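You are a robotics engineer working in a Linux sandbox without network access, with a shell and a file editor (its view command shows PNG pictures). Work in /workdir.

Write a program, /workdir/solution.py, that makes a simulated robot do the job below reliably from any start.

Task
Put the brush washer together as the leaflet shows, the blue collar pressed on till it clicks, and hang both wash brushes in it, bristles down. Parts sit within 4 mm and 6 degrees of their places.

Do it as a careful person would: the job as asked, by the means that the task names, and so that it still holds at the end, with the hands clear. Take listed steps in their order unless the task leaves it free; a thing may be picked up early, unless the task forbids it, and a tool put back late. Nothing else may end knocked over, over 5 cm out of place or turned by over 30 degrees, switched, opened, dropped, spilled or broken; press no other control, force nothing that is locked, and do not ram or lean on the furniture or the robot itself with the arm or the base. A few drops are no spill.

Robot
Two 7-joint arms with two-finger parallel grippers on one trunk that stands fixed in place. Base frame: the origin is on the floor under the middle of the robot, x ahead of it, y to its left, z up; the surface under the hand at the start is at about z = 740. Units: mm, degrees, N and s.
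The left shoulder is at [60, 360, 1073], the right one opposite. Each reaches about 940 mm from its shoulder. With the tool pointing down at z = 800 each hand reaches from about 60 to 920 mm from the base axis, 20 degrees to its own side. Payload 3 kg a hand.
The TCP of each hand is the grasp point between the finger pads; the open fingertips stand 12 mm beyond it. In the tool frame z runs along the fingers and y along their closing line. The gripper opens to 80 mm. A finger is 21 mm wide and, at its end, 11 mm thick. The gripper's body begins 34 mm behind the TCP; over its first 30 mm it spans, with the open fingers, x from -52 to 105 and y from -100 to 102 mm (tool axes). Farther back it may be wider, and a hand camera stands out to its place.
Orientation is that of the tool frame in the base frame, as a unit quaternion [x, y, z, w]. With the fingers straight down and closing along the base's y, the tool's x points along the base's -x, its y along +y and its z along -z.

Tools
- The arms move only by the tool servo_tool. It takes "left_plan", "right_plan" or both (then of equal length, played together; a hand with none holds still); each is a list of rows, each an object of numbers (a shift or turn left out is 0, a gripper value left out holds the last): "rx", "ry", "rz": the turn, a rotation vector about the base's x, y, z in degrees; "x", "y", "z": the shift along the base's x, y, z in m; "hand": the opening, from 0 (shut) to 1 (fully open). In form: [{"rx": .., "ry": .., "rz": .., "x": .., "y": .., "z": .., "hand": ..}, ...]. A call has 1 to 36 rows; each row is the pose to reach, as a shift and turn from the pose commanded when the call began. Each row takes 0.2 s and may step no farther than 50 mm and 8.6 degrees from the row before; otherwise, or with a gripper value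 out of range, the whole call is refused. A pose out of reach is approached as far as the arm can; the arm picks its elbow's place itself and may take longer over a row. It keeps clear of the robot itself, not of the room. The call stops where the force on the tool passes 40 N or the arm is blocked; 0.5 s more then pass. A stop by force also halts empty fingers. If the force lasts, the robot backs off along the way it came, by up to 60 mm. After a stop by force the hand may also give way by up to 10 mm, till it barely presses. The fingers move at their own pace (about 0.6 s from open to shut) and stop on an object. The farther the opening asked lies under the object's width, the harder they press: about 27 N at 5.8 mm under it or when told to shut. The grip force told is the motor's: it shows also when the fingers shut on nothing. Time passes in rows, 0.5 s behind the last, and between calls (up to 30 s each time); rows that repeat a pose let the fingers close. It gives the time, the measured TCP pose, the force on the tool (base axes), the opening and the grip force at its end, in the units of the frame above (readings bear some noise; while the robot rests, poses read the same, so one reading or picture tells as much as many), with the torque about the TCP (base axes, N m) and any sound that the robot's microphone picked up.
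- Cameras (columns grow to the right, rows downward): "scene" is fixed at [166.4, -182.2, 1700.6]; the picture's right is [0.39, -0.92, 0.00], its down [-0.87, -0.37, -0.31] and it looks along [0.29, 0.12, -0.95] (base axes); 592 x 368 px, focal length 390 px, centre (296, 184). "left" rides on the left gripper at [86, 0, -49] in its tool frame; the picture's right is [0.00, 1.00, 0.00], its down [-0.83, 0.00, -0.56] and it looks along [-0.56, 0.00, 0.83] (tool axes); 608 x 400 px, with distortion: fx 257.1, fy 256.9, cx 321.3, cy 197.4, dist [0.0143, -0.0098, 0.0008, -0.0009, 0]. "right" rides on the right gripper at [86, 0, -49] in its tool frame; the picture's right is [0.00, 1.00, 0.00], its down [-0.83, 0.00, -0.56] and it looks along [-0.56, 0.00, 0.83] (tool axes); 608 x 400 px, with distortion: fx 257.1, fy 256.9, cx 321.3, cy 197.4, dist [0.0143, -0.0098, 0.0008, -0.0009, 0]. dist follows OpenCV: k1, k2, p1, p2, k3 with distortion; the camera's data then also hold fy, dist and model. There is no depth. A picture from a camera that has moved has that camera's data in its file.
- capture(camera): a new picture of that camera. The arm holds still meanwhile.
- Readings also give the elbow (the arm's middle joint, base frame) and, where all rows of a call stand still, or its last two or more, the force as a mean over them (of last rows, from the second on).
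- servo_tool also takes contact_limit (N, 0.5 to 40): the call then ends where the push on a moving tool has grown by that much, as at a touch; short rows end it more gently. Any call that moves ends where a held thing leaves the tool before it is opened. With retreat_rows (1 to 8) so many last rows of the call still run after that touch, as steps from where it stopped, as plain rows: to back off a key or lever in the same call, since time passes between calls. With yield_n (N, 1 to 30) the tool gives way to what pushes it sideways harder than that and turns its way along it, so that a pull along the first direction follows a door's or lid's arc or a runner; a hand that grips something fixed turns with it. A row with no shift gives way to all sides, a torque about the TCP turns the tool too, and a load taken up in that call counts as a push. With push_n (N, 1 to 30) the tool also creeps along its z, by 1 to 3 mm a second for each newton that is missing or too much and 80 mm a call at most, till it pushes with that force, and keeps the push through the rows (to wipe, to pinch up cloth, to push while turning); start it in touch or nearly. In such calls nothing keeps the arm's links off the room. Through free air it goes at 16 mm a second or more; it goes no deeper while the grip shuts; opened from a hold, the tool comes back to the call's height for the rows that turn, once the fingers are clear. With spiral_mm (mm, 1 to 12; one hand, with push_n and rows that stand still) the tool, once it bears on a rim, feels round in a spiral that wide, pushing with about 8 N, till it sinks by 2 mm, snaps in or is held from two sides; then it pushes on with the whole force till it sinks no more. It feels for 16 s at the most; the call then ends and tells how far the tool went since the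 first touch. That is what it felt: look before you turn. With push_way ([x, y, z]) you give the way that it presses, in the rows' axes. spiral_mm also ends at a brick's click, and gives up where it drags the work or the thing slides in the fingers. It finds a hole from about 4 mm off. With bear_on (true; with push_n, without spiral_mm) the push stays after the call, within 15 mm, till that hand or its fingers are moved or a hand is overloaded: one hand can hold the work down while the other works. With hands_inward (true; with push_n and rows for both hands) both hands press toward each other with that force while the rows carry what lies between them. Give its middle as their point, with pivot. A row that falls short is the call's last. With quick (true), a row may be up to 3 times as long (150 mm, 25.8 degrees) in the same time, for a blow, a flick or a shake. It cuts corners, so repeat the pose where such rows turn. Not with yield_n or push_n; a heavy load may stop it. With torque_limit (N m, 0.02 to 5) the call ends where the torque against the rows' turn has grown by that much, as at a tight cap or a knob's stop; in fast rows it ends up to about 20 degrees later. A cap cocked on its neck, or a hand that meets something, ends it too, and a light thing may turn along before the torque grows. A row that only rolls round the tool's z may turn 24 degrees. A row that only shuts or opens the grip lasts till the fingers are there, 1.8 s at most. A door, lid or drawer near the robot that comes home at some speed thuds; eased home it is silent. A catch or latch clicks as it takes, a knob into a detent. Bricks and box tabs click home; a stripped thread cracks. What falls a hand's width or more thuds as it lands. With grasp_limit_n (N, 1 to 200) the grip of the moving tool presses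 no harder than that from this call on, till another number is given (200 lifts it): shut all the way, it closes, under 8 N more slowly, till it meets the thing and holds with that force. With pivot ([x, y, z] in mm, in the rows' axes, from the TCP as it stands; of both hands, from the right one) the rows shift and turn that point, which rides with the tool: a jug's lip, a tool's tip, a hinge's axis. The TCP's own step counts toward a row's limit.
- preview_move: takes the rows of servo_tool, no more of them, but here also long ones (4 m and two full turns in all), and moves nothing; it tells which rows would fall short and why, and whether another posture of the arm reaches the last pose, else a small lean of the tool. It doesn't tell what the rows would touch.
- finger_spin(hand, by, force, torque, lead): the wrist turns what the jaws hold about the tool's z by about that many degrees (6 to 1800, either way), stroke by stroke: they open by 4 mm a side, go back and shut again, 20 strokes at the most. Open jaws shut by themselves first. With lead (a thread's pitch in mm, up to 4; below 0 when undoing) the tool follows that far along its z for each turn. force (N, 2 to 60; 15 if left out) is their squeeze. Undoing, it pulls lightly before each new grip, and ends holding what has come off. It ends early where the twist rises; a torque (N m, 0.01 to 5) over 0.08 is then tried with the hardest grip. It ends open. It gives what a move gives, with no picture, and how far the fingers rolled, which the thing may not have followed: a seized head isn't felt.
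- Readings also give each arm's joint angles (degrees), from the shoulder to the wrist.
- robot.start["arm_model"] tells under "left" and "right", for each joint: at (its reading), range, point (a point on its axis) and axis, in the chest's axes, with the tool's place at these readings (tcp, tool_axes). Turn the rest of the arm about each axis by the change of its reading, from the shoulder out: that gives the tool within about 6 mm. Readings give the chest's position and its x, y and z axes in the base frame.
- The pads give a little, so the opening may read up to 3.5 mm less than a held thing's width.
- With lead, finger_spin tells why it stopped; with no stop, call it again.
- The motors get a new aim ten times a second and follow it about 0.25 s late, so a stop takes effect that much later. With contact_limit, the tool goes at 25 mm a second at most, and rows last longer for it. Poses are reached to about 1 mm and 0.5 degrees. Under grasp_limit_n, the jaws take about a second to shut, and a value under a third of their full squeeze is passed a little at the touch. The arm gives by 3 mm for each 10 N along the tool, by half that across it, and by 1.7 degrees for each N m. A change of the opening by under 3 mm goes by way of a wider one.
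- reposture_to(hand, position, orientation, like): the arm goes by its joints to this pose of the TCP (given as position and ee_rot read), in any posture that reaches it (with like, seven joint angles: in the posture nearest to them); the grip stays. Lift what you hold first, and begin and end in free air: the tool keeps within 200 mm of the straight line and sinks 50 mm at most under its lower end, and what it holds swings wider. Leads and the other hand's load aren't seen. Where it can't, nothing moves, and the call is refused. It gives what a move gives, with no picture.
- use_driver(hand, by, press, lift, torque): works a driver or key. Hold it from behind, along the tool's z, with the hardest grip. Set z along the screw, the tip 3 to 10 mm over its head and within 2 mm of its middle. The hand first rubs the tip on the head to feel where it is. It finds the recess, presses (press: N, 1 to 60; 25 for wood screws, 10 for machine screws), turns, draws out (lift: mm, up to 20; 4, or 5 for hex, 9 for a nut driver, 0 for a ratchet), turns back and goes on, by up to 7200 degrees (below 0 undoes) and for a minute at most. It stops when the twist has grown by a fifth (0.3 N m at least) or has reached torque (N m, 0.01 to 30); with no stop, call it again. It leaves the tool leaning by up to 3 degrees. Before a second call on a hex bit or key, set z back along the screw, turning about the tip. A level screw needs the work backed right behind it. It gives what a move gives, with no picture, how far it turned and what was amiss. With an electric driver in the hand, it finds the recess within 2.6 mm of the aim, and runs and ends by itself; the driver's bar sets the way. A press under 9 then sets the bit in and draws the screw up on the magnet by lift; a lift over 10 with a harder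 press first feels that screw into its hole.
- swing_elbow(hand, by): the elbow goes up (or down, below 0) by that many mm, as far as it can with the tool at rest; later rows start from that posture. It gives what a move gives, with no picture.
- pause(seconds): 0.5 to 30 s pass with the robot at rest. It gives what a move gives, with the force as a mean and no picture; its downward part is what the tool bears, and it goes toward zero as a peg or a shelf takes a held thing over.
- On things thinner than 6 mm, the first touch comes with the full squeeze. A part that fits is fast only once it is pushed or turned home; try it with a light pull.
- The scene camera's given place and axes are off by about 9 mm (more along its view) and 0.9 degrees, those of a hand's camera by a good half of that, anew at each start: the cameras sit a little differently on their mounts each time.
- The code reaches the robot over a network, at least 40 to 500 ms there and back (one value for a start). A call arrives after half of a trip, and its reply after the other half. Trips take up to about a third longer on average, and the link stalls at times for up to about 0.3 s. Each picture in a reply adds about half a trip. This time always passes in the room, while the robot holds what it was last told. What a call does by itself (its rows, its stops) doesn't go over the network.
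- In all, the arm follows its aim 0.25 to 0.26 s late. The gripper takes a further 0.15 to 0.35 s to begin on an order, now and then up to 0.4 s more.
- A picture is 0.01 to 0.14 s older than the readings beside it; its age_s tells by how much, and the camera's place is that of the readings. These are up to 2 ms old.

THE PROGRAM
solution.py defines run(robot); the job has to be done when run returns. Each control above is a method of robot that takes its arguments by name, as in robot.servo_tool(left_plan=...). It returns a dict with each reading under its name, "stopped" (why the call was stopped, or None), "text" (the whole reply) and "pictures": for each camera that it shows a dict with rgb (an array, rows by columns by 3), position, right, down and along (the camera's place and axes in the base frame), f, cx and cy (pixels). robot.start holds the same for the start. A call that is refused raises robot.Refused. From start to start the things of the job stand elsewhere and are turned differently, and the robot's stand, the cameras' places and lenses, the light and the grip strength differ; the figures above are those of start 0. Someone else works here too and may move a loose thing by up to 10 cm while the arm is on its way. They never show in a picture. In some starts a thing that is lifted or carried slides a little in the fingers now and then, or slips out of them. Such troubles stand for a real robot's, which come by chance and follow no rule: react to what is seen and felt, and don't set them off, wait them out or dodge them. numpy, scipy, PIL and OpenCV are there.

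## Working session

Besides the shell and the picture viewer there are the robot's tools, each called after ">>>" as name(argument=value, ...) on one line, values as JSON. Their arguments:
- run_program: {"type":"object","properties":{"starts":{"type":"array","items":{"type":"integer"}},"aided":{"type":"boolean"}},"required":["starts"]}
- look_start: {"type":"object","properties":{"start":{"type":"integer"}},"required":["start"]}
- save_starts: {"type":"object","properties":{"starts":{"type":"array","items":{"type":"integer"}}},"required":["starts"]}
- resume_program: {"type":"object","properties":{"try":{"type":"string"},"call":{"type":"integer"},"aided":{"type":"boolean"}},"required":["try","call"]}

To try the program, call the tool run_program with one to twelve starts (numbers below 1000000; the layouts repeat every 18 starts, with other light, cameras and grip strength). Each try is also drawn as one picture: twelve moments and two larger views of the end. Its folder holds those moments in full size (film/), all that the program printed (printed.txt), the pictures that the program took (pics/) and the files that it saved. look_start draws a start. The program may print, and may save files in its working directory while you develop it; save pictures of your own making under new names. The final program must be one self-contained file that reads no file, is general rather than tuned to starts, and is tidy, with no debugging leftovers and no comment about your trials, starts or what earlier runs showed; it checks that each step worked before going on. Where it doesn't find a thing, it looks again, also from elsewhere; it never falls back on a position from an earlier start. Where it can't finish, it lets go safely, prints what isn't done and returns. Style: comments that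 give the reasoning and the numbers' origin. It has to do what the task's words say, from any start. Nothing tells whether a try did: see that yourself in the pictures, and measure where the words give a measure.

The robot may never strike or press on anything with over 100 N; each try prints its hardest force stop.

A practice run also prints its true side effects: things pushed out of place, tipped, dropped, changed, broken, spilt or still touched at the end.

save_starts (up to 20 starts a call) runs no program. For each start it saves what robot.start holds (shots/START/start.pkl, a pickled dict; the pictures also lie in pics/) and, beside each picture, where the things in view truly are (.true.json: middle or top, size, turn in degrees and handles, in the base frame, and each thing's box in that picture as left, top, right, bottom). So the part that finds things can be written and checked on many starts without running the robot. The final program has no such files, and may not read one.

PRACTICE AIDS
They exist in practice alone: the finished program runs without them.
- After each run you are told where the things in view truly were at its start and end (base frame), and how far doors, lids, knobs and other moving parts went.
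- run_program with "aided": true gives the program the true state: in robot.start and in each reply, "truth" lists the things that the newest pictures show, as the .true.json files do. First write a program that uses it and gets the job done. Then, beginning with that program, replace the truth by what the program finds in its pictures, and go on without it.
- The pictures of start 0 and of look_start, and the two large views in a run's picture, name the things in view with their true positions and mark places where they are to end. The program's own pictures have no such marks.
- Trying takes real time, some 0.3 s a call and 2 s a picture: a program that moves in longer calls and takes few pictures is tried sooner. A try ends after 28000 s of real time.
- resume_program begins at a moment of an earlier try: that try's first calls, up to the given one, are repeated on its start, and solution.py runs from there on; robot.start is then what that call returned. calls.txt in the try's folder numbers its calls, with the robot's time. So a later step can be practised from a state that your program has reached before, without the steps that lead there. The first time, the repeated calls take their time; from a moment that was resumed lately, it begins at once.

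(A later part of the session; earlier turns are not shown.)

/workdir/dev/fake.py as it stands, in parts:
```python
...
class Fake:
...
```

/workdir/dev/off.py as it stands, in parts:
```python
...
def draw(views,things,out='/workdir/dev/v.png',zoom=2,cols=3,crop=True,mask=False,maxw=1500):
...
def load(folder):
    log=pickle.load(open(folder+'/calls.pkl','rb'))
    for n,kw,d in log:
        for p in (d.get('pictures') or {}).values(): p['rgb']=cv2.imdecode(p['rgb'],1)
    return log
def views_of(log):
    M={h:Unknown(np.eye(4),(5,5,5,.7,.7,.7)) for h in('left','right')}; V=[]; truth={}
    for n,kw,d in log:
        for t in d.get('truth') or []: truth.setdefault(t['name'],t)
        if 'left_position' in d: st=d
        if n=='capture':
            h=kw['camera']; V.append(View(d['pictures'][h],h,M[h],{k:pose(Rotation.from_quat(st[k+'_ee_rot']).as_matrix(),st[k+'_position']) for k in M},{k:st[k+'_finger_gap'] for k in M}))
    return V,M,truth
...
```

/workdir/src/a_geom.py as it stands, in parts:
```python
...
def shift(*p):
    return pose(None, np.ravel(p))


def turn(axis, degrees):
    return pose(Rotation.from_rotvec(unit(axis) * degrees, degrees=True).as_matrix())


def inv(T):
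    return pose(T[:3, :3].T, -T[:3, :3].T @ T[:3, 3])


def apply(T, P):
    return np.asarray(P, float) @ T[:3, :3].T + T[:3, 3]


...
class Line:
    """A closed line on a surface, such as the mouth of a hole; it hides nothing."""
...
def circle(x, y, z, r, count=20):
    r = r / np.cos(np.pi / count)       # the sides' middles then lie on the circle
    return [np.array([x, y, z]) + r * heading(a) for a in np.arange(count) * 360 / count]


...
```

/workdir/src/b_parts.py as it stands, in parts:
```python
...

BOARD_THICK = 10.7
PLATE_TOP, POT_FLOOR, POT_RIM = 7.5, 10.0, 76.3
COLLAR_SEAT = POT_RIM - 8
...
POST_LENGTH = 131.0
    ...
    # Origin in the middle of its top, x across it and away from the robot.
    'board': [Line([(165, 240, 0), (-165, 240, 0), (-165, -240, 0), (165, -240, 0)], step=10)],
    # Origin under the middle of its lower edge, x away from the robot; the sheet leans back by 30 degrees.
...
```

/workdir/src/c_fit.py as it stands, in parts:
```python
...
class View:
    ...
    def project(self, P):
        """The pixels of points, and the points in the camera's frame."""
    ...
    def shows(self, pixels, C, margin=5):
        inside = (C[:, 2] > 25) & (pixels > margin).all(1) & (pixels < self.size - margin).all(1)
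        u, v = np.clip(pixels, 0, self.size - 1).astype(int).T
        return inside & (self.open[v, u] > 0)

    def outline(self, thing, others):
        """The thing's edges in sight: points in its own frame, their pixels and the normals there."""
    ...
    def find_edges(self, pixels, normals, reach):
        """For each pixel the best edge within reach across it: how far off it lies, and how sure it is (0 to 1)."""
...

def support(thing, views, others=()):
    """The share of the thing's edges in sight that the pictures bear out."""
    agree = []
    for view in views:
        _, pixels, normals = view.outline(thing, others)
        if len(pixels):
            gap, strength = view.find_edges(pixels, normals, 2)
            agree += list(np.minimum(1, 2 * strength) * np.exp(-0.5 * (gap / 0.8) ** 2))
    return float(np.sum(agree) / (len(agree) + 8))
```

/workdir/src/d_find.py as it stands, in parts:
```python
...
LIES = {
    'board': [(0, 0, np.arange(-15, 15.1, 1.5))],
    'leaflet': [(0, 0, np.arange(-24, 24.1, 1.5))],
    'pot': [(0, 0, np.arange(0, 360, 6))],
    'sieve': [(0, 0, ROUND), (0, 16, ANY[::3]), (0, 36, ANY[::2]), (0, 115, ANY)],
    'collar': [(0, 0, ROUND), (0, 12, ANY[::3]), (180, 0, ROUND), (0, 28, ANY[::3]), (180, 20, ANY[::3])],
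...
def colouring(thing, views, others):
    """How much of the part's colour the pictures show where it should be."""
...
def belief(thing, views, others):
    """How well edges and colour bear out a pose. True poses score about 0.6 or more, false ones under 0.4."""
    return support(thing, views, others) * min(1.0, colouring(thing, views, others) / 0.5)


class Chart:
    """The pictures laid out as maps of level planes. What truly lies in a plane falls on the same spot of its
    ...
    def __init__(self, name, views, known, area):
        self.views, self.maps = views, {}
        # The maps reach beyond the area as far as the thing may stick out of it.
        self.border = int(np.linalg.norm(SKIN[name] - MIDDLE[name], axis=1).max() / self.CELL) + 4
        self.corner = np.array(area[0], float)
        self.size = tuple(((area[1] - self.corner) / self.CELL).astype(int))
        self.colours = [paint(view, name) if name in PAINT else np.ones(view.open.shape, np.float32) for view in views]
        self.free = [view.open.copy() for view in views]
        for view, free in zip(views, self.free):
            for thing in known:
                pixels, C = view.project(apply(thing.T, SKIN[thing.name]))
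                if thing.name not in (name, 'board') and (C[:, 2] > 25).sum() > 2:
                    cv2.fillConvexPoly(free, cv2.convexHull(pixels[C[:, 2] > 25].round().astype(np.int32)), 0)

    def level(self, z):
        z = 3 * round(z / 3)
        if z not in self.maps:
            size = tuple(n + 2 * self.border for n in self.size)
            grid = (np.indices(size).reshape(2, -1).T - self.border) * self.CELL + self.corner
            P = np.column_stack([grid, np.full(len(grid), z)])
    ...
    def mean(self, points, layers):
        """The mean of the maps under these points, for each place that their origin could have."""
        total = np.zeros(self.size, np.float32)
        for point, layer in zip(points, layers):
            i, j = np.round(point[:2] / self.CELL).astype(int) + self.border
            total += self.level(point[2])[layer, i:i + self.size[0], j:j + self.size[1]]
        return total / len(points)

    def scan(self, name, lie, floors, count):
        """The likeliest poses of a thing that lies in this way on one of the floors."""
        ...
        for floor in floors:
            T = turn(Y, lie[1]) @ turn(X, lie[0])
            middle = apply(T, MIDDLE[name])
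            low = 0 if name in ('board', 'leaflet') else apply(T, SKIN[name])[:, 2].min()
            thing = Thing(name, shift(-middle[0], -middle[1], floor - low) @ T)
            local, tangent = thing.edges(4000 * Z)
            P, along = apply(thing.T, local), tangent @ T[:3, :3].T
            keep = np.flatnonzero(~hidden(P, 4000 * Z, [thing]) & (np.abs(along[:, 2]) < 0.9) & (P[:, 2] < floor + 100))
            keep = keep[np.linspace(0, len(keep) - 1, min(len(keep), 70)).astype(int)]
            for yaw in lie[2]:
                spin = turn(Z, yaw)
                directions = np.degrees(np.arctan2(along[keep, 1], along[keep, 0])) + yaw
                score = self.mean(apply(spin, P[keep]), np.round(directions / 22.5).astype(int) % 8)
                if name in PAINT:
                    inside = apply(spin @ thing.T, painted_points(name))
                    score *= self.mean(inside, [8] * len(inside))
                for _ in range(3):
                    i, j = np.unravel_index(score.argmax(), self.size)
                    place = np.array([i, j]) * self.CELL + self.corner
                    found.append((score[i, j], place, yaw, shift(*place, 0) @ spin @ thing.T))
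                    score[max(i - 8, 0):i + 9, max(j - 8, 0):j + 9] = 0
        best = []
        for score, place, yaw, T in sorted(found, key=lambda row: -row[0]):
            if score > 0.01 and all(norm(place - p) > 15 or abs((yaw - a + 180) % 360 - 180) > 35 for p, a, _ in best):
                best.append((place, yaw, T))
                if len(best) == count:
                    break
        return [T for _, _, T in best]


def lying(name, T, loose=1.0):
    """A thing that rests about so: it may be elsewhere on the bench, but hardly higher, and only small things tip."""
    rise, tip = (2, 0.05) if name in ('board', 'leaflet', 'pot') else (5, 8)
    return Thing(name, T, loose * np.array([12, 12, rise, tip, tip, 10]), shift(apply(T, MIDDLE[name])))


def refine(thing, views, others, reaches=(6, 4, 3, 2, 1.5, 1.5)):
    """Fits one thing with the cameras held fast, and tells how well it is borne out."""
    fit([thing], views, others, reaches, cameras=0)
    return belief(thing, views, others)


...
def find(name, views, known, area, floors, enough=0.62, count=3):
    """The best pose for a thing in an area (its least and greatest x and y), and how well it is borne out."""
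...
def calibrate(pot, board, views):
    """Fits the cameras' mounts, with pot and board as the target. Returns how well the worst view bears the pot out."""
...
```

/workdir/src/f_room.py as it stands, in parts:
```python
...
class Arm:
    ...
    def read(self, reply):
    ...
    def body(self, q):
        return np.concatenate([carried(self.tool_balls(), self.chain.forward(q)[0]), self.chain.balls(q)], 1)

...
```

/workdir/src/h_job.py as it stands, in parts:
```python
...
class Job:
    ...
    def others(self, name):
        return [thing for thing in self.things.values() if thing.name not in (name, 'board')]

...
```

```bash
cd /workdir; cat > dev/t5.py <<'E'
from off import *
log=load('/workdir/runs/009_start8'); V,M,truth=views_of(log)
S=pickle.load(open('/workdir/runs/009_start8/state_23.pkl','rb'))
for h,T in zip(('left','right'),S['mounts']): M[h].T=T
th={k:lying(k,T) for k,T in S['things'].items()}
V=V[:10]
views=V[2:5]+V[6:9]+V[:2]+[V[5],V[9]]
B=th['board'].T
p=lying('post',B@shift(110,5,13)@turn(Z,90)@turn(Y,90)@shift(0,0,-65.5))
oth=[t for t in th.values() if t.name not in('post','board')]
print(refine(p,views,oth),p.middle,p.T[:3,2])
print([round(support(p,[v],oth),2) for v in views],[len(v.outline(p,oth)[0]) for v in views])
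draw([views[i] for i in (6,7,8,9,2,5)],[p,th['hanger']],zoom=3,cols=3,maxw=1300)
for i,(n,kw,d) in enumerate(log[23:40]):
    print(i+23,n,{k:(len(v) if k.endswith('plan') else v) for k,v in kw.items() if k not in('position','orientation','like')},d.get('clock'),d.get('stopped'),{k:v for k,v in d.items() if k not in ('text','pictures','clock','stopped') and not k.startswith(('left_','right_','chest'))})
E
cd dev; OMP_NUM_THREADS=1 python t5.py | cut -c1-700
```

```text
0.677306699968714 [614.43  29.26 763.53] [-0.03  1.    0.01]
[0.73, 0.69, 0.82, 0.68, 0.63, 0.71, 0.5, 0.62, 0.57, 0.49] [180, 31, 172, 180, 39, 180, 180, 180, 114, 180]
23 capture {'camera': 'right'} None None {'taken': ''}
24 servo_tool {'right_plan': 17} 87.1 None {"right joints allow a turn about the tool's z of": [120.0, -200.0]}
25 capture {'camera': 'right'} None None {'taken': ''}
26 servo_tool {'right_plan': 6, 'contact_limit': 6} 90.2 None {"right joints allow a turn about the tool's z of": [110.0, -220.0]}
27 capture {'camera': 'right'} None None {'taken': ''}
28 servo_tool {'right_plan': 4} 92.2 None {"right joints allow a turn about the tool's z of": [110.0, -220.0]}
29 servo_tool {'right_plan': 8} 94.4 None {"right joints allow a turn about the tool's z of": [120.0, -200.0]}
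30 servo_tool {'right_plan': 11} 98.0 None {"right joints allow a turn about the tool's z of": [150.0, -210.0]}
31 servo_tool {'left_plan': 17} 102.0 None {'left hand out of reach, approached as far as the arm can': 'row 7 (row 7: the arm would meet the other arm; short by 38.0 mm and 5.0 degrees)', "left joints allow a turn about the tool's z of": [130.0, 0.0]}
32 servo_tool {'left_plan': 10} 103.1 None {'left hand out of reach, approached as far as the arm can': 'row 1 (row 1: the arm would meet the other arm; short by 12.0 mm and 3.0 degrees)', "left joints allow a turn about the tool's z of": [130.0, 0.0]}
33 servo_tool {'left_plan': 18} 107.0 None {'left hand out of reach, approached as far as the arm can': 'row 2 (row 2: the arm would meet the other arm; short by 11.0 mm and 7.0 degrees)', "left joints allow a turn about the tool's z of": [130.0, 0.0]}
34 reposture_to {'hand': 'left'} 110.3 None {}
35 capture {'camera': 'right'} None None {'taken': ''}
36 capture {'camera': 'left'} None None {'taken': ''}
37 servo_tool {'right_plan': 6, 'contact_limit': 6} 112.9 None {"right joints allow a turn about the tool's z of": [150.0, -210.0]}
38 capture {'camera': 'right'} None None {'taken': ''}
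39 capture {'camera': 'left'} None None {'taken': ''}
```

View /workdir/dev/v.png

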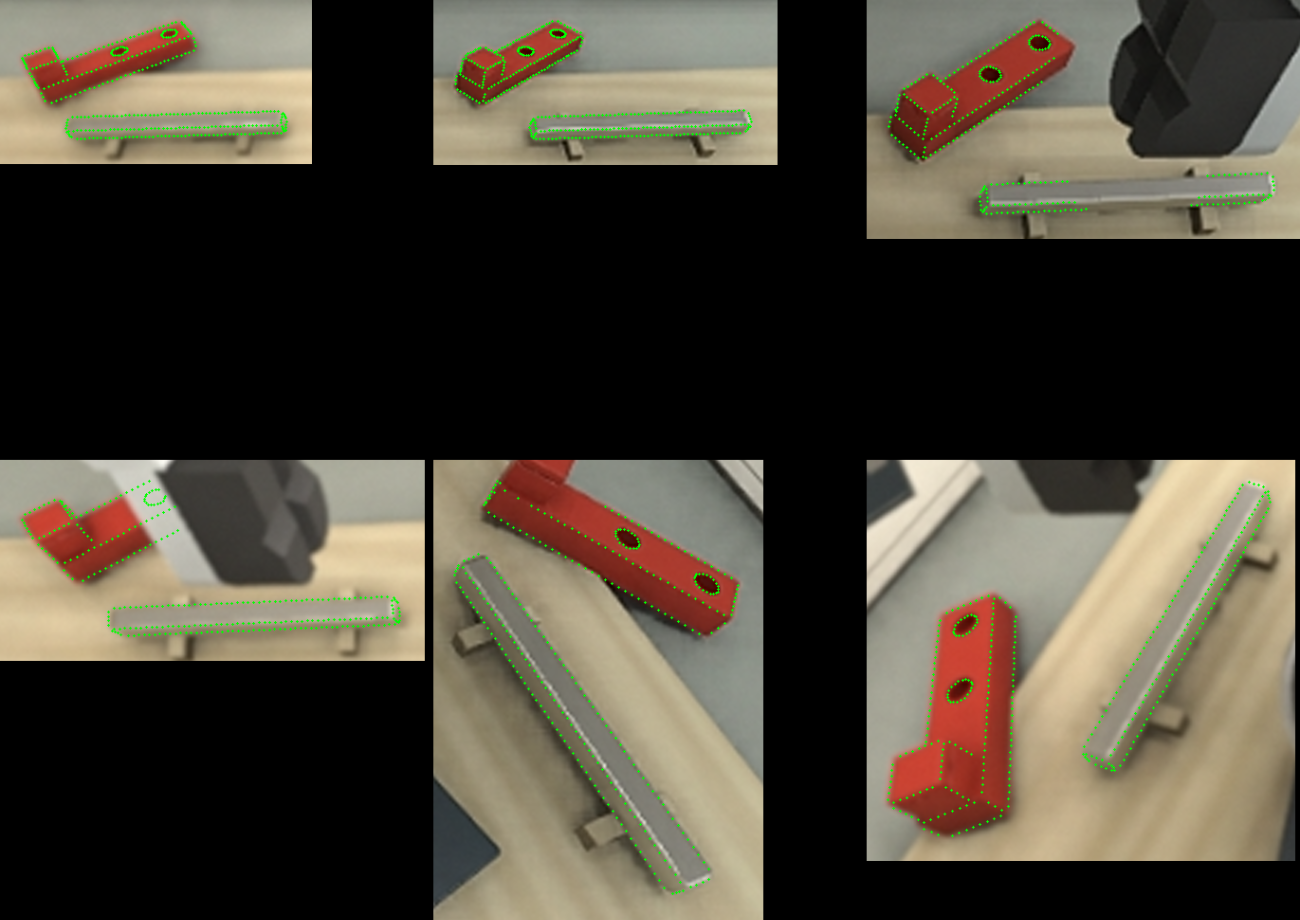

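```bash
cd /workdir; cat > dev/t6.py <<'E'
from off import *
from fake import Fake
log=load('/workdir/runs/009_start8')
r=Fake(8); job=Job(r); L,R=job.arms
for i in (30,31,32,33,34):
    d=log[i][2]; L.read(d); R.read(d)
    a,b=L.body(L.q)[0],R.body(R.q)[0]
    G=cdist(a[:,:3],b[:,:3])-a[:,3:]-b[:,3]
    k=np.unravel_index(G.argmin(),G.shape); print(i,L.q,R.q,'gap %.0f'%G.min(),k[0]-len(a),k[1]-len(b),a[k[0]],b[k[1]],L.T[:3,3],R.T[:3,3])
print(log[31][2]['text'])
print(log[34][2]['text'])
E
cd dev; OMP_NUM_THREADS=1 python t6.py | cut -c1-900
```

```text
30 [  1.8 -56.  -15.8 159.9 -13.5  75.6  -4.1] [ 22.9  19.6  21.7 114.5 -10.1  47.5 -24.5] gap 266 -127 -39 [ 325.78  351.88 1138.6    14.  ] [ 416.03   91.93 1033.83   14.  ] [ 320.2  440.2 1089.7] [497.7  54.9 939.2]
31 [ 12.8 -38.1  22.5 155.3 -16.9  68.   29.1] [ 22.9  19.5  21.7 114.6 -10.1  47.4 -24.5] gap 55 -125 -37 [ 351.34  126.71 1081.79   14.  ] [ 411.97   78.29 1051.14   14.  ] [ 360.8  238.6 1061.9] [497.6  54.6 939.4]
32 [ 12.8 -38.2  22.4 155.3 -16.8  68.   29. ] [ 22.9  19.5  21.7 114.6 -10.1  47.5 -24.5] gap 56 -125 -37 [ 351.44  126.97 1082.56   14.  ] [ 411.86   78.16 1051.05   14.  ] [ 360.9  239.  1061.9] [497.6  54.6 939.4]
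33 [ 13.2 -37.8  21.5 155.1 -15.8  68.   27.6] [ 22.9  19.6  21.7 114.6 -10.1  47.5 -24.5] gap 57 -125 -37 [ 350.78  126.23 1083.51   14.  ] [ 411.83   78.14 1050.19   14.  ] [ 360.3  237.5 1060.3] [497.4  54.9 939.5]
34 [ 12.3  -2.6  -0.7 150.8  69.3  47.9 -78. ] [ 22.9  19.6  21.7 114.6 -10.1  47.5 -24.5] gap 53 -127 -41 [ 410.9   169.3  1008.01   14.  ] [ 414.87   88.63 1010.16   14.  ] [454.  188.8 918.9] [497.7  54.8 939.3]
clock: 102.0
left_position: [360.8, 238.6, 1061.9]
left_ee_rot: [0.07, 0.963, 0.251, 0.063]
left_force: [-0.1, -0.3, 0.1]
left_torque: [-0.02, -0.08, 0.03]
left_finger_gap: 79.8
left_grasp_force: 0.0
left_joint angles: [12.8, -38.1, 22.5, 155.3, -16.9, 68.0, 29.1]
left_elbow: [-76.4, 358.8, 1370.1]
left hand out of reach, approached as far as the arm can: row 7 (row 7: the arm would meet the other arm; short by 38.0 mm and 5.0 degrees)
right_position: [497.6, 54.6, 939.4]
right_ee_rot: [-0.607, 0.795, -0.002, 0.002]
right_force: [0.1, 0.8, -1.3]
right_torque: [-0.02, 0.01, 0.01]
right_finger_gap: 12.0
right_grasp_force: 26.7
right_joint angles: [22.9, 19.5, 21.7, 114.6, -10.1, 47.4, -24.5]
right_elbow: [213.1, -261.0, 1346.7]
left joints allow a turn about the tool's z of: [130.0, 0.0]
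chest position: [-0.0, -0.1, 1073.1]
chest axes: [[1.0, -0.0001, 0.0], [0.0001, 1.0, -0.0001], [0.0, 0.0001, 1.0]]
clock: 110.3
left_position: [454.0, 188.8, 918.9]
left_ee_rot: [0.264, 0.885, -0.369, 0.103]
left_force: [0.0, -0.4, 0.4]
left_torque: [-0.01, 0.01, 0.0]
left_finger_gap: 79.8
left_grasp_force: 0.0
left_joint angles: [12.3, -2.6, -0.7, 150.8, 69.3, 47.9, -78.0]
left_elbow: [124.6, 347.1, 1390.9]
right_position: [497.7, 54.8, 939.3]
right_ee_rot: [-0.607, 0.794, -0.002, 0.002]
right_force: [-0.5, -0.4, -0.3]
right_torque: [0.01, -0.01, 0.01]
right_finger_gap: 12.0
right_grasp_force: 26.2
right_joint angles: [22.9, 19.6, 21.7, 114.6, -10.1, 47.5, -24.5]
right_elbow: [213.1, -261.0, 1346.7]
chest position: [0.1, -0.1, 1073.1]
chest axes: [[1.0, 0.0, -0.0001], [0.0, 1.0, 0.0], [0.0001, 0.0, 1.0]]
```

```bash
cd /workdir; ls runs/009_start8/film; cat runs/009_start8/calls.txt | sed -n 28,40p | cut -c1-150; python - <<'E'
from PIL import Image
im=Image.open('/workdir/runs/009_start8/film.png'); print(im.size); im.thumbnail((1300,1300)); im.save('/workdir/dev/v2.png')
E
```

```text
00_0s.png
01_13s.png
02_22s.png
03_38s.png
04_53s.png
05_87s.png
06_98s.png
07_107s.png
08_120s.png
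09_139s.png
10_152s.png
11_169s.png
28 92.2 s servo_tool
29 94.4 s servo_tool
30 98.0 s servo_tool
31 102.0 s servo_tool
32 103.1 s servo_tool
33 107.0 s servo_tool
34 110.3 s reposture_to
35 110.3 s capture
36 110.5 s capture
37 112.9 s servo_tool
38 113.0 s capture
39 113.2 s capture
40 114.8 s servo_tool
(1280, 1000)
```

View /workdir/dev/v2.png

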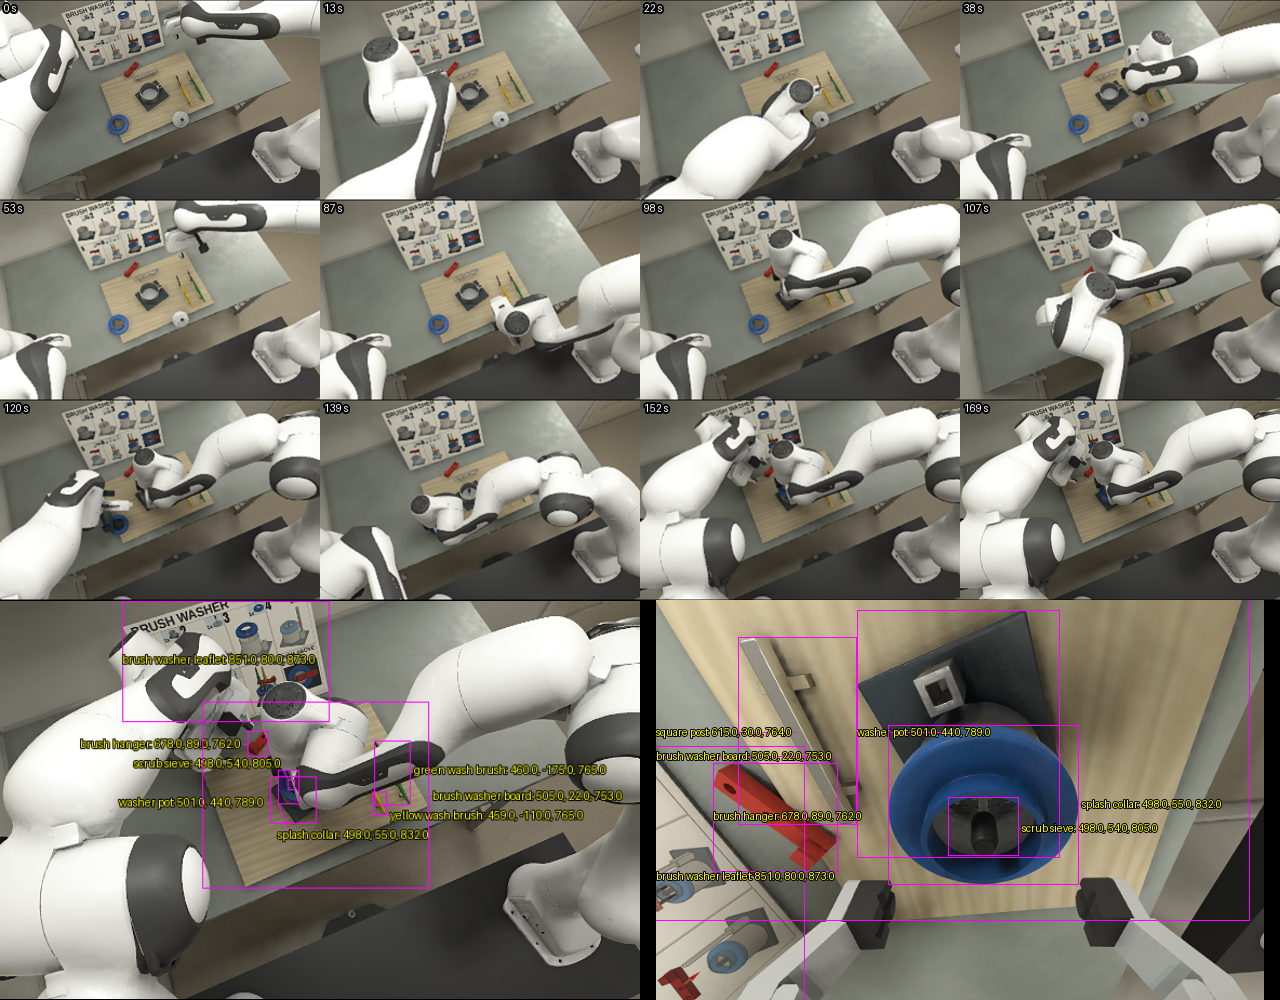

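```bash
cd /workdir; cat dev/t3.py; cat dev/x_survey.py | head -40
```

```text
from off import *
for f in sys.argv[1:]:
    V,M,truth=views_of(load(f)); print(f); t0=time.time()
    best=lambda name,area,fl,known=(): max((find(name,[v],known,area,fl,count=2) for v in V[:2]),key=lambda r:r[1])
    board,sb=best('board',((350,-250),(800,300)),[750.7]); c=board.T[:2,3]
    pot,sp=best('pot',(c-(200,300),c+(200,300)),[750.7])
    lf,sl=best('leaflet',(c+(230,-200),c+(400,200)),[740]); tell(lf,truth,sl); print(time.time()-t0)
    if len(V)<6: continue
    pot=lying('pot',shift(0,0,750.7-pot.T[2,3])@pot.T); board=lying('board',shift(0,0,750.7-board.T[2,3])@board.T)
    print('cal',calibrate(pot,board,V),time.time()-t0,[offset(np.eye(4),m.T) for m in M.values()]); print('  ',np.array([support(pot,[v]) for v in V]),pot.T[2,3],board.T[2,3])
    tell(pot,truth); tell(board,truth); c=board.T[:2,3]
    lf,sl=find('leaflet',V,[pot],(c+(230,-200),c+(400,200)),[740]); tell(lf,truth,sl)
    known=[pot,lf]
    for name in ('collar','hanger','yellow','green','sieve','post'):
        t0=time.time()
        t,sc=find(name,V,known,(c-(230,450),c+(280,450)),[750.7+8,750.7,740] if name in('post','yellow','green') else [750.7,740]); tell(t,truth,sc); print('      %.1f s'%(time.time()-t0))
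        known.append(t)


def run(robot):
    room=Room(); L,R=Arm(robot,'left',room),Arm(robot,'right',room); L.other,R.other=R,L
    truth={}
    def note(d):
        t=d.get('truth') or []
        for k in (t.values() if isinstance(t,dict) else t): truth[k['name']]=k
    views=[]
    order=(L,R)
    for k in range(2):
      for a in order:
        y=230 if a is L else -170
        T=[shift(430,y,1080)@DOWN,shift(480,y,1060)@turn(Y,28)@DOWN][k]
        try: a.go([T])
        except Setback as e: print(e); a.other.go([shift(430,-170 if a is L else 230,1080)@DOWN]); a.go([T])
        views.append(a.look())
    for l in robot.log: note(l[2])
    p=truth['washer pot']; c=np.array(p['centre'])-11.5*heading(p['yaw']); c[2]=751
    room.things['pot']=Thing('pot',shift(c)@turn(Z,p['yaw']))
    b=truth['brush washer board']; room.things['board']=Thing('board',shift(*b['centre'][:2],751)@turn(Z,(b['yaw']+45)%90-45))
    l=truth['brush washer leaflet']; room.things['leaflet']=Thing('leaflet',shift(*l['centre'][:2],740)@turn(Z,(l['yaw']+45)%90-45)@shift(-96,0,0))
    R.park()
    for a in (L,R):
        for toward,dip,roll in ((85,35,0),(0,35,0),(-20,85,0),(-80,70,0)):
            opts=[(t,d,r) for t in (0,-20,20,-40,40) for d in (0,10,-10) for r in (230,280)]
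            try: i=a.go([viewpoint(c+(0,0,40),-a.side*toward+t,dip+d,r) for t,d,r in opts],[abs(t)/15+abs(d)/10+(r-230)/100 for t,d,r in opts],margin=30)
            except Setback as e: print(e); continue
            print(a.hand,toward,opts[i],a.q); views.append(a.look())
        a.park()
    for l in robot.log: note(l[2])
    _pk.dump(dict(truth=truth,views=[(v.hand,v.tools,v.gaps) for v in views]),open('views.pkl','wb'))
```

```bash
cd /workdir; python - <<'E'
import re
def sub(f,a,b,n=1):
    s=open(f).read(); assert s.count(a)>=1,(f,a); open(f,'w').write(s.replace(a,b) if n==0 else s.replace(a,b,n))
sub('src/c_fit.py','''def support(thing, views, others=()):
    """The share of the thing's edges in sight that the pictures bear out."""
    agree = []
    for view in views:
        _, pixels, normals = view.outline(thing, others)
        if len(pixels):
            gap, strength = view.find_edges(pixels, normals, 2)
            agree += list(np.minimum(1, 2 * strength) * np.exp(-0.5 * (gap / 0.8) ** 2))
    return float(np.sum(agree) / (len(agree) + 8))''','''def agreement(thing, views, others=()):
    """The thing's edge points in sight, in its own frame, and how well the pictures bear out each (0 to 1)."""
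    points, agree = [np.empty((0, 3))], [[]]
    for view in views:
        local, pixels, normals = view.outline(thing, others)
        if len(pixels):
            gap, strength = view.find_edges(pixels, normals, 2)
            points.append(local), agree.append(np.minimum(1, 2 * strength) * np.exp(-0.5 * (gap / 0.8) ** 2))
    return np.vstack(points), np.concatenate(agree)


def support(thing, views, others=()):
    """The share of the thing's edges in sight that the pictures bear out; a mere handful counts for less."""
    agree = agreement(thing, views, others)[1]
    return float(agree.sum() / (len(agree) + 8))''')
sub('src/d_find.py','''    return support(thing, views, others) * min(1.0, colouring(thing, views, others) / 0.5)
''','''    if thing.name == 'post':        # any straight rim resembles its sides, so it has to show its ends too
        local, agree = agreement(thing, views, others)
        ends = agree[at_post_end(local)]
        return float(agree.sum() / (len(agree) + 8) * min(1.0, (ends.sum() + 1) / (len(ends) + 2) / 0.4))
    return support(thing, views, others) * min(1.0, colouring(thing, views, others) / 0.5)


def at_post_end(local):
    return np.abs(local[:, 2] - POST_LENGTH / 2) > POST_LENGTH / 2 - 1
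''')
sub('src/d_find.py','''            keep = keep[np.linspace(0, len(keep) - 1, min(len(keep), 70)).astype(int)]
            for yaw in lie[2]:
                spin = turn(Z, yaw)
                directions = np.degrees(np.arctan2(along[keep, 1], along[keep, 0])) + yaw
                score = self.mean(apply(spin, P[keep]), np.round(directions / 22.5).astype(int) % 8)
''','''            groups = [keep[np.linspace(0, len(keep) - 1, min(len(keep), 70)).astype(int)]]
            if name == 'post':
                groups.append(keep[at_post_end(local[keep])])
            for yaw in lie[2]:
                spin, score = turn(Z, yaw), 1.0
                layers = np.round((np.degrees(np.arctan2(along[:, 1], along[:, 0])) + yaw) / 22.5).astype(int) % 8
                for group in groups:
                    score = score * np.maximum(0, self.mean(apply(spin, P[group]), layers[group]))
''')
sub('src/d_find.py',"if score > 0.01 and all(","if score > 0.003 and all(")
E
cat > dev/t7.py <<'E'
from off import *
for f in sys.argv[1:]:
    V,M,truth=views_of(load(f)); t0=time.time()
    if '009' in f: V=V[:10]; V=V[2:5]+V[6:9]+V[:2]+[V[5],V[9]]; first=V[6:8]
    else: first=V[:2]
    if len(V)<6: continue
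    best=lambda name,area,fl,known=(): max((find(name,[v],known,area,fl,count=2) for v in first),key=lambda r:r[1])
    board,sb=best('board',((350,-250),(800,300)),[750.7]); c=board.T[:2,3]
    pot,sp=best('pot',(c-(200,300),c+(200,300)),[750.7])
    pot=lying('pot',shift(0,0,750.7-pot.T[2,3])@pot.T); board=lying('board',shift(0,0,750.7-board.T[2,3])@board.T)
    calibrate(pot,board,V); c=board.T[:2,3]
    lf,sl=find('leaflet',V,[pot],(c+(160,-200),c+(340,200)),[740])
    known=[pot,lf]
    for name in ('collar','hanger','yellow','green','sieve'):
        t,sc=find(name,V,known,(c-(230,450),c+(280,450)),[750.7+8,750.7,740] if name in('post','yellow','green') else [750.7,740]); known.append(t)
    pickle.dump(([m.T for m in M.values()],[v.noise.T for v in V],{t.name:t.T for t in known+[board]}),open(f+'/cal.pkl','wb'))
    area=(c-(230,450),c+(280,450)); print(f)
    chart=Chart('post',V[-6:],known,area)
    for T in chart.scan('post',LIES['post'][0],[750.7,740,758.7],5):
        t=lying('post',T); sc=refine(t,V,known); l,a=agreement(t,V,known)
        print('   %.2f sup %.2f ends %.2f'%(sc,support(t,V,known),a[at_post_end(l)].mean()),apply(inv(board.T),t.middle))
E
cd dev; export OMP_NUM_THREADS=1; (python t7.py ../runs/009_start8 ../runs/008_start{0,1,2} > a.log 2>&1 &  python t7.py ../runs/008_start{3,4,5} > b.log 2>&1; wait); cat a.log b.log
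```

```text
../runs/009_start8
   0.26 sup 0.45 ends 0.23 [163.19 174.33  -6.65]
   0.20 sup 0.41 ends 0.19 [-159.97  174.5    -4.78]
   0.34 sup 0.41 ends 0.32 [-159.7  -174.1    -4.36]
   0.35 sup 0.40 ends 0.35 [ -99.31 -232.79    0.35]
   0.17 sup 0.43 ends 0.15 [ -98.   -245.34   -1.79]
../runs/008_start0
   0.62 sup 0.63 ends 0.39 [112.51   6.79  12.32]
   0.12 sup 0.26 ends 0.19 [ -94.03 -123.97    4.64]
   0.20 sup 0.34 ends 0.23 [-159.61  173.83   -4.48]
   0.24 sup 0.39 ends 0.24 [ -97.9  -232.79   -0.62]
   0.16 sup 0.26 ends 0.24 [ -97.38 -139.9    -1.24]
../runs/008_start2
   0.73 sup 0.73 ends 0.61 [110.94   5.44  12.96]
   0.49 sup 0.58 ends 0.33 [99.59 34.39  5.22]
   0.35 sup 0.47 ends 0.29 [-160.09  174.58   -5.21]
   0.23 sup 0.35 ends 0.26 [108.41 -15.82   3.81]
   0.38 sup 0.48 ends 0.31 [-160.37 -174.86   -5.6 ]
../runs/008_start4
   0.81 sup 0.81 ends 0.72 [110.92   5.23  13.  ]
   0.58 sup 0.60 ends 0.39 [ 99.8  -24.5    4.63]
   0.26 sup 0.30 ends 0.34 [-164.74 -174.85   -5.25]
   0.46 sup 0.59 ends 0.31 [99.75 34.43  5.  ]
   0.43 sup 0.43 ends 0.57 [ -99.41 -234.66   -4.55]
```

```bash
cd /workdir; cat > dev/ed.py <<'E'
def sub(f,a,b,n=1):
    f='/workdir/src/'+f if '/' not in f else f
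    s=open(f).read(); assert s.count(a)>=1,(f,a); assert n==0 or s.count(a)==1,('many',f,a); open(f,'w').write(s.replace(a,b))
E
cd dev; python - <<'E'
from ed import sub
sub('d_find.py','''                if thing.name not in (name, 'board') and (C[:, 2] > 25).sum() > 2:
                    cv2.fillConvexPoly(free, cv2.convexHull(pixels[C[:, 2] > 25].round().astype(np.int32)), 0)
''','''                if thing.name not in (name, 'board') and (C[:, 2] > 25).sum() > 2:
                    cv2.fillConvexPoly(free, cv2.convexHull(pixels[C[:, 2] > 25].round().astype(np.int32)), 0)
                elif (thing.name, name) == ('board', 'post'):       # its rim would outshine the grey post
                    rim = np.vstack([Line(BOARD_RIM - depth * Z, step=2).points for depth in (0, 5, BOARD_THICK)])
                    pixels, C = view.project(apply(thing.T, rim))
                    for u, v in pixels[view.shows(pixels, C, 0)]:
                        cv2.circle(free, (round(u), round(v)), 2, 0, -1)
''')
sub('b_parts.py',"[Line([(165, 240, 0), (-165, 240, 0), (-165, -240, 0), (165, -240, 0)], step=10)]","[Line(BOARD_RIM, step=10)]")
sub('b_parts.py',"BOARD_THICK = 10.7\n","BOARD_THICK, BOARD_RIM = 10.7, np.array([(165, 240, 0), (-165, 240, 0), (-165, -240, 0), (165, -240, 0)])\n")
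sub('b_parts.py',"7.5, 10.0, 76.3","7.5, 11.5, 76.3")
sub('h_job.py',"if thing.name not in (name, 'board')]","if thing.name != name]")
sub('/workdir/dev/t7.py',"known=[pot,lf]","known=[pot,lf,board]")
E
export OMP_NUM_THREADS=1; (python t7.py ../runs/009_start8 ../runs/008_start0 > a.log 2>&1 &  python t7.py ../runs/008_start{2,4} > b.log 2>&1; wait); cat a.log b.log
```

```text
../runs/009_start8
   0.71 sup 0.71 ends 0.58 [110.21   5.19  13.77]
   0.17 sup 0.34 ends 0.20 [117.5  -18.79  -8.17]
   0.18 sup 0.34 ends 0.21 [115.69  28.72  -3.29]
   0.19 sup 0.40 ends 0.19 [-204.03  284.06  -10.83]
   0.28 sup 0.40 ends 0.27 [ -79.34 -195.8    -1.26]
../runs/008_start0
   0.62 sup 0.63 ends 0.39 [112.51   6.79  12.32]
   0.18 sup 0.29 ends 0.24 [ -93.45 -119.51   10.8 ]
   0.23 sup 0.24 ends 0.37 [ 92.89 108.83  -2.91]
   0.06 sup 0.27 ends 0.09 [ -97.85 -125.61    9.29]
   0.06 sup 0.15 ends 0.16 [-193.39  166.29   -4.29]
../runs/008_start2
   0.73 sup 0.73 ends 0.61 [110.94   5.44  12.96]
   0.27 sup 0.38 ends 0.28 [108.13  33.74   3.63]
   0.23 sup 0.35 ends 0.26 [108.41 -15.82   3.81]
   0.39 sup 0.48 ends 0.32 [ -78.75 -196.58    1.84]
   0.10 sup 0.22 ends 0.18 [ -73.33 -125.15   -9.49]
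../runs/008_start4
   0.81 sup 0.81 ends 0.72 [110.92   5.23  13.  ]
   0.58 sup 0.60 ends 0.39 [ 99.8  -24.5    4.63]
   0.46 sup 0.59 ends 0.31 [99.75 34.43  5.  ]
   0.28 sup 0.40 ends 0.28 [125.64   7.5   -3.97]
   0.19 sup 0.27 ends 0.28 [ -72.06 -122.57   -6.16]
```

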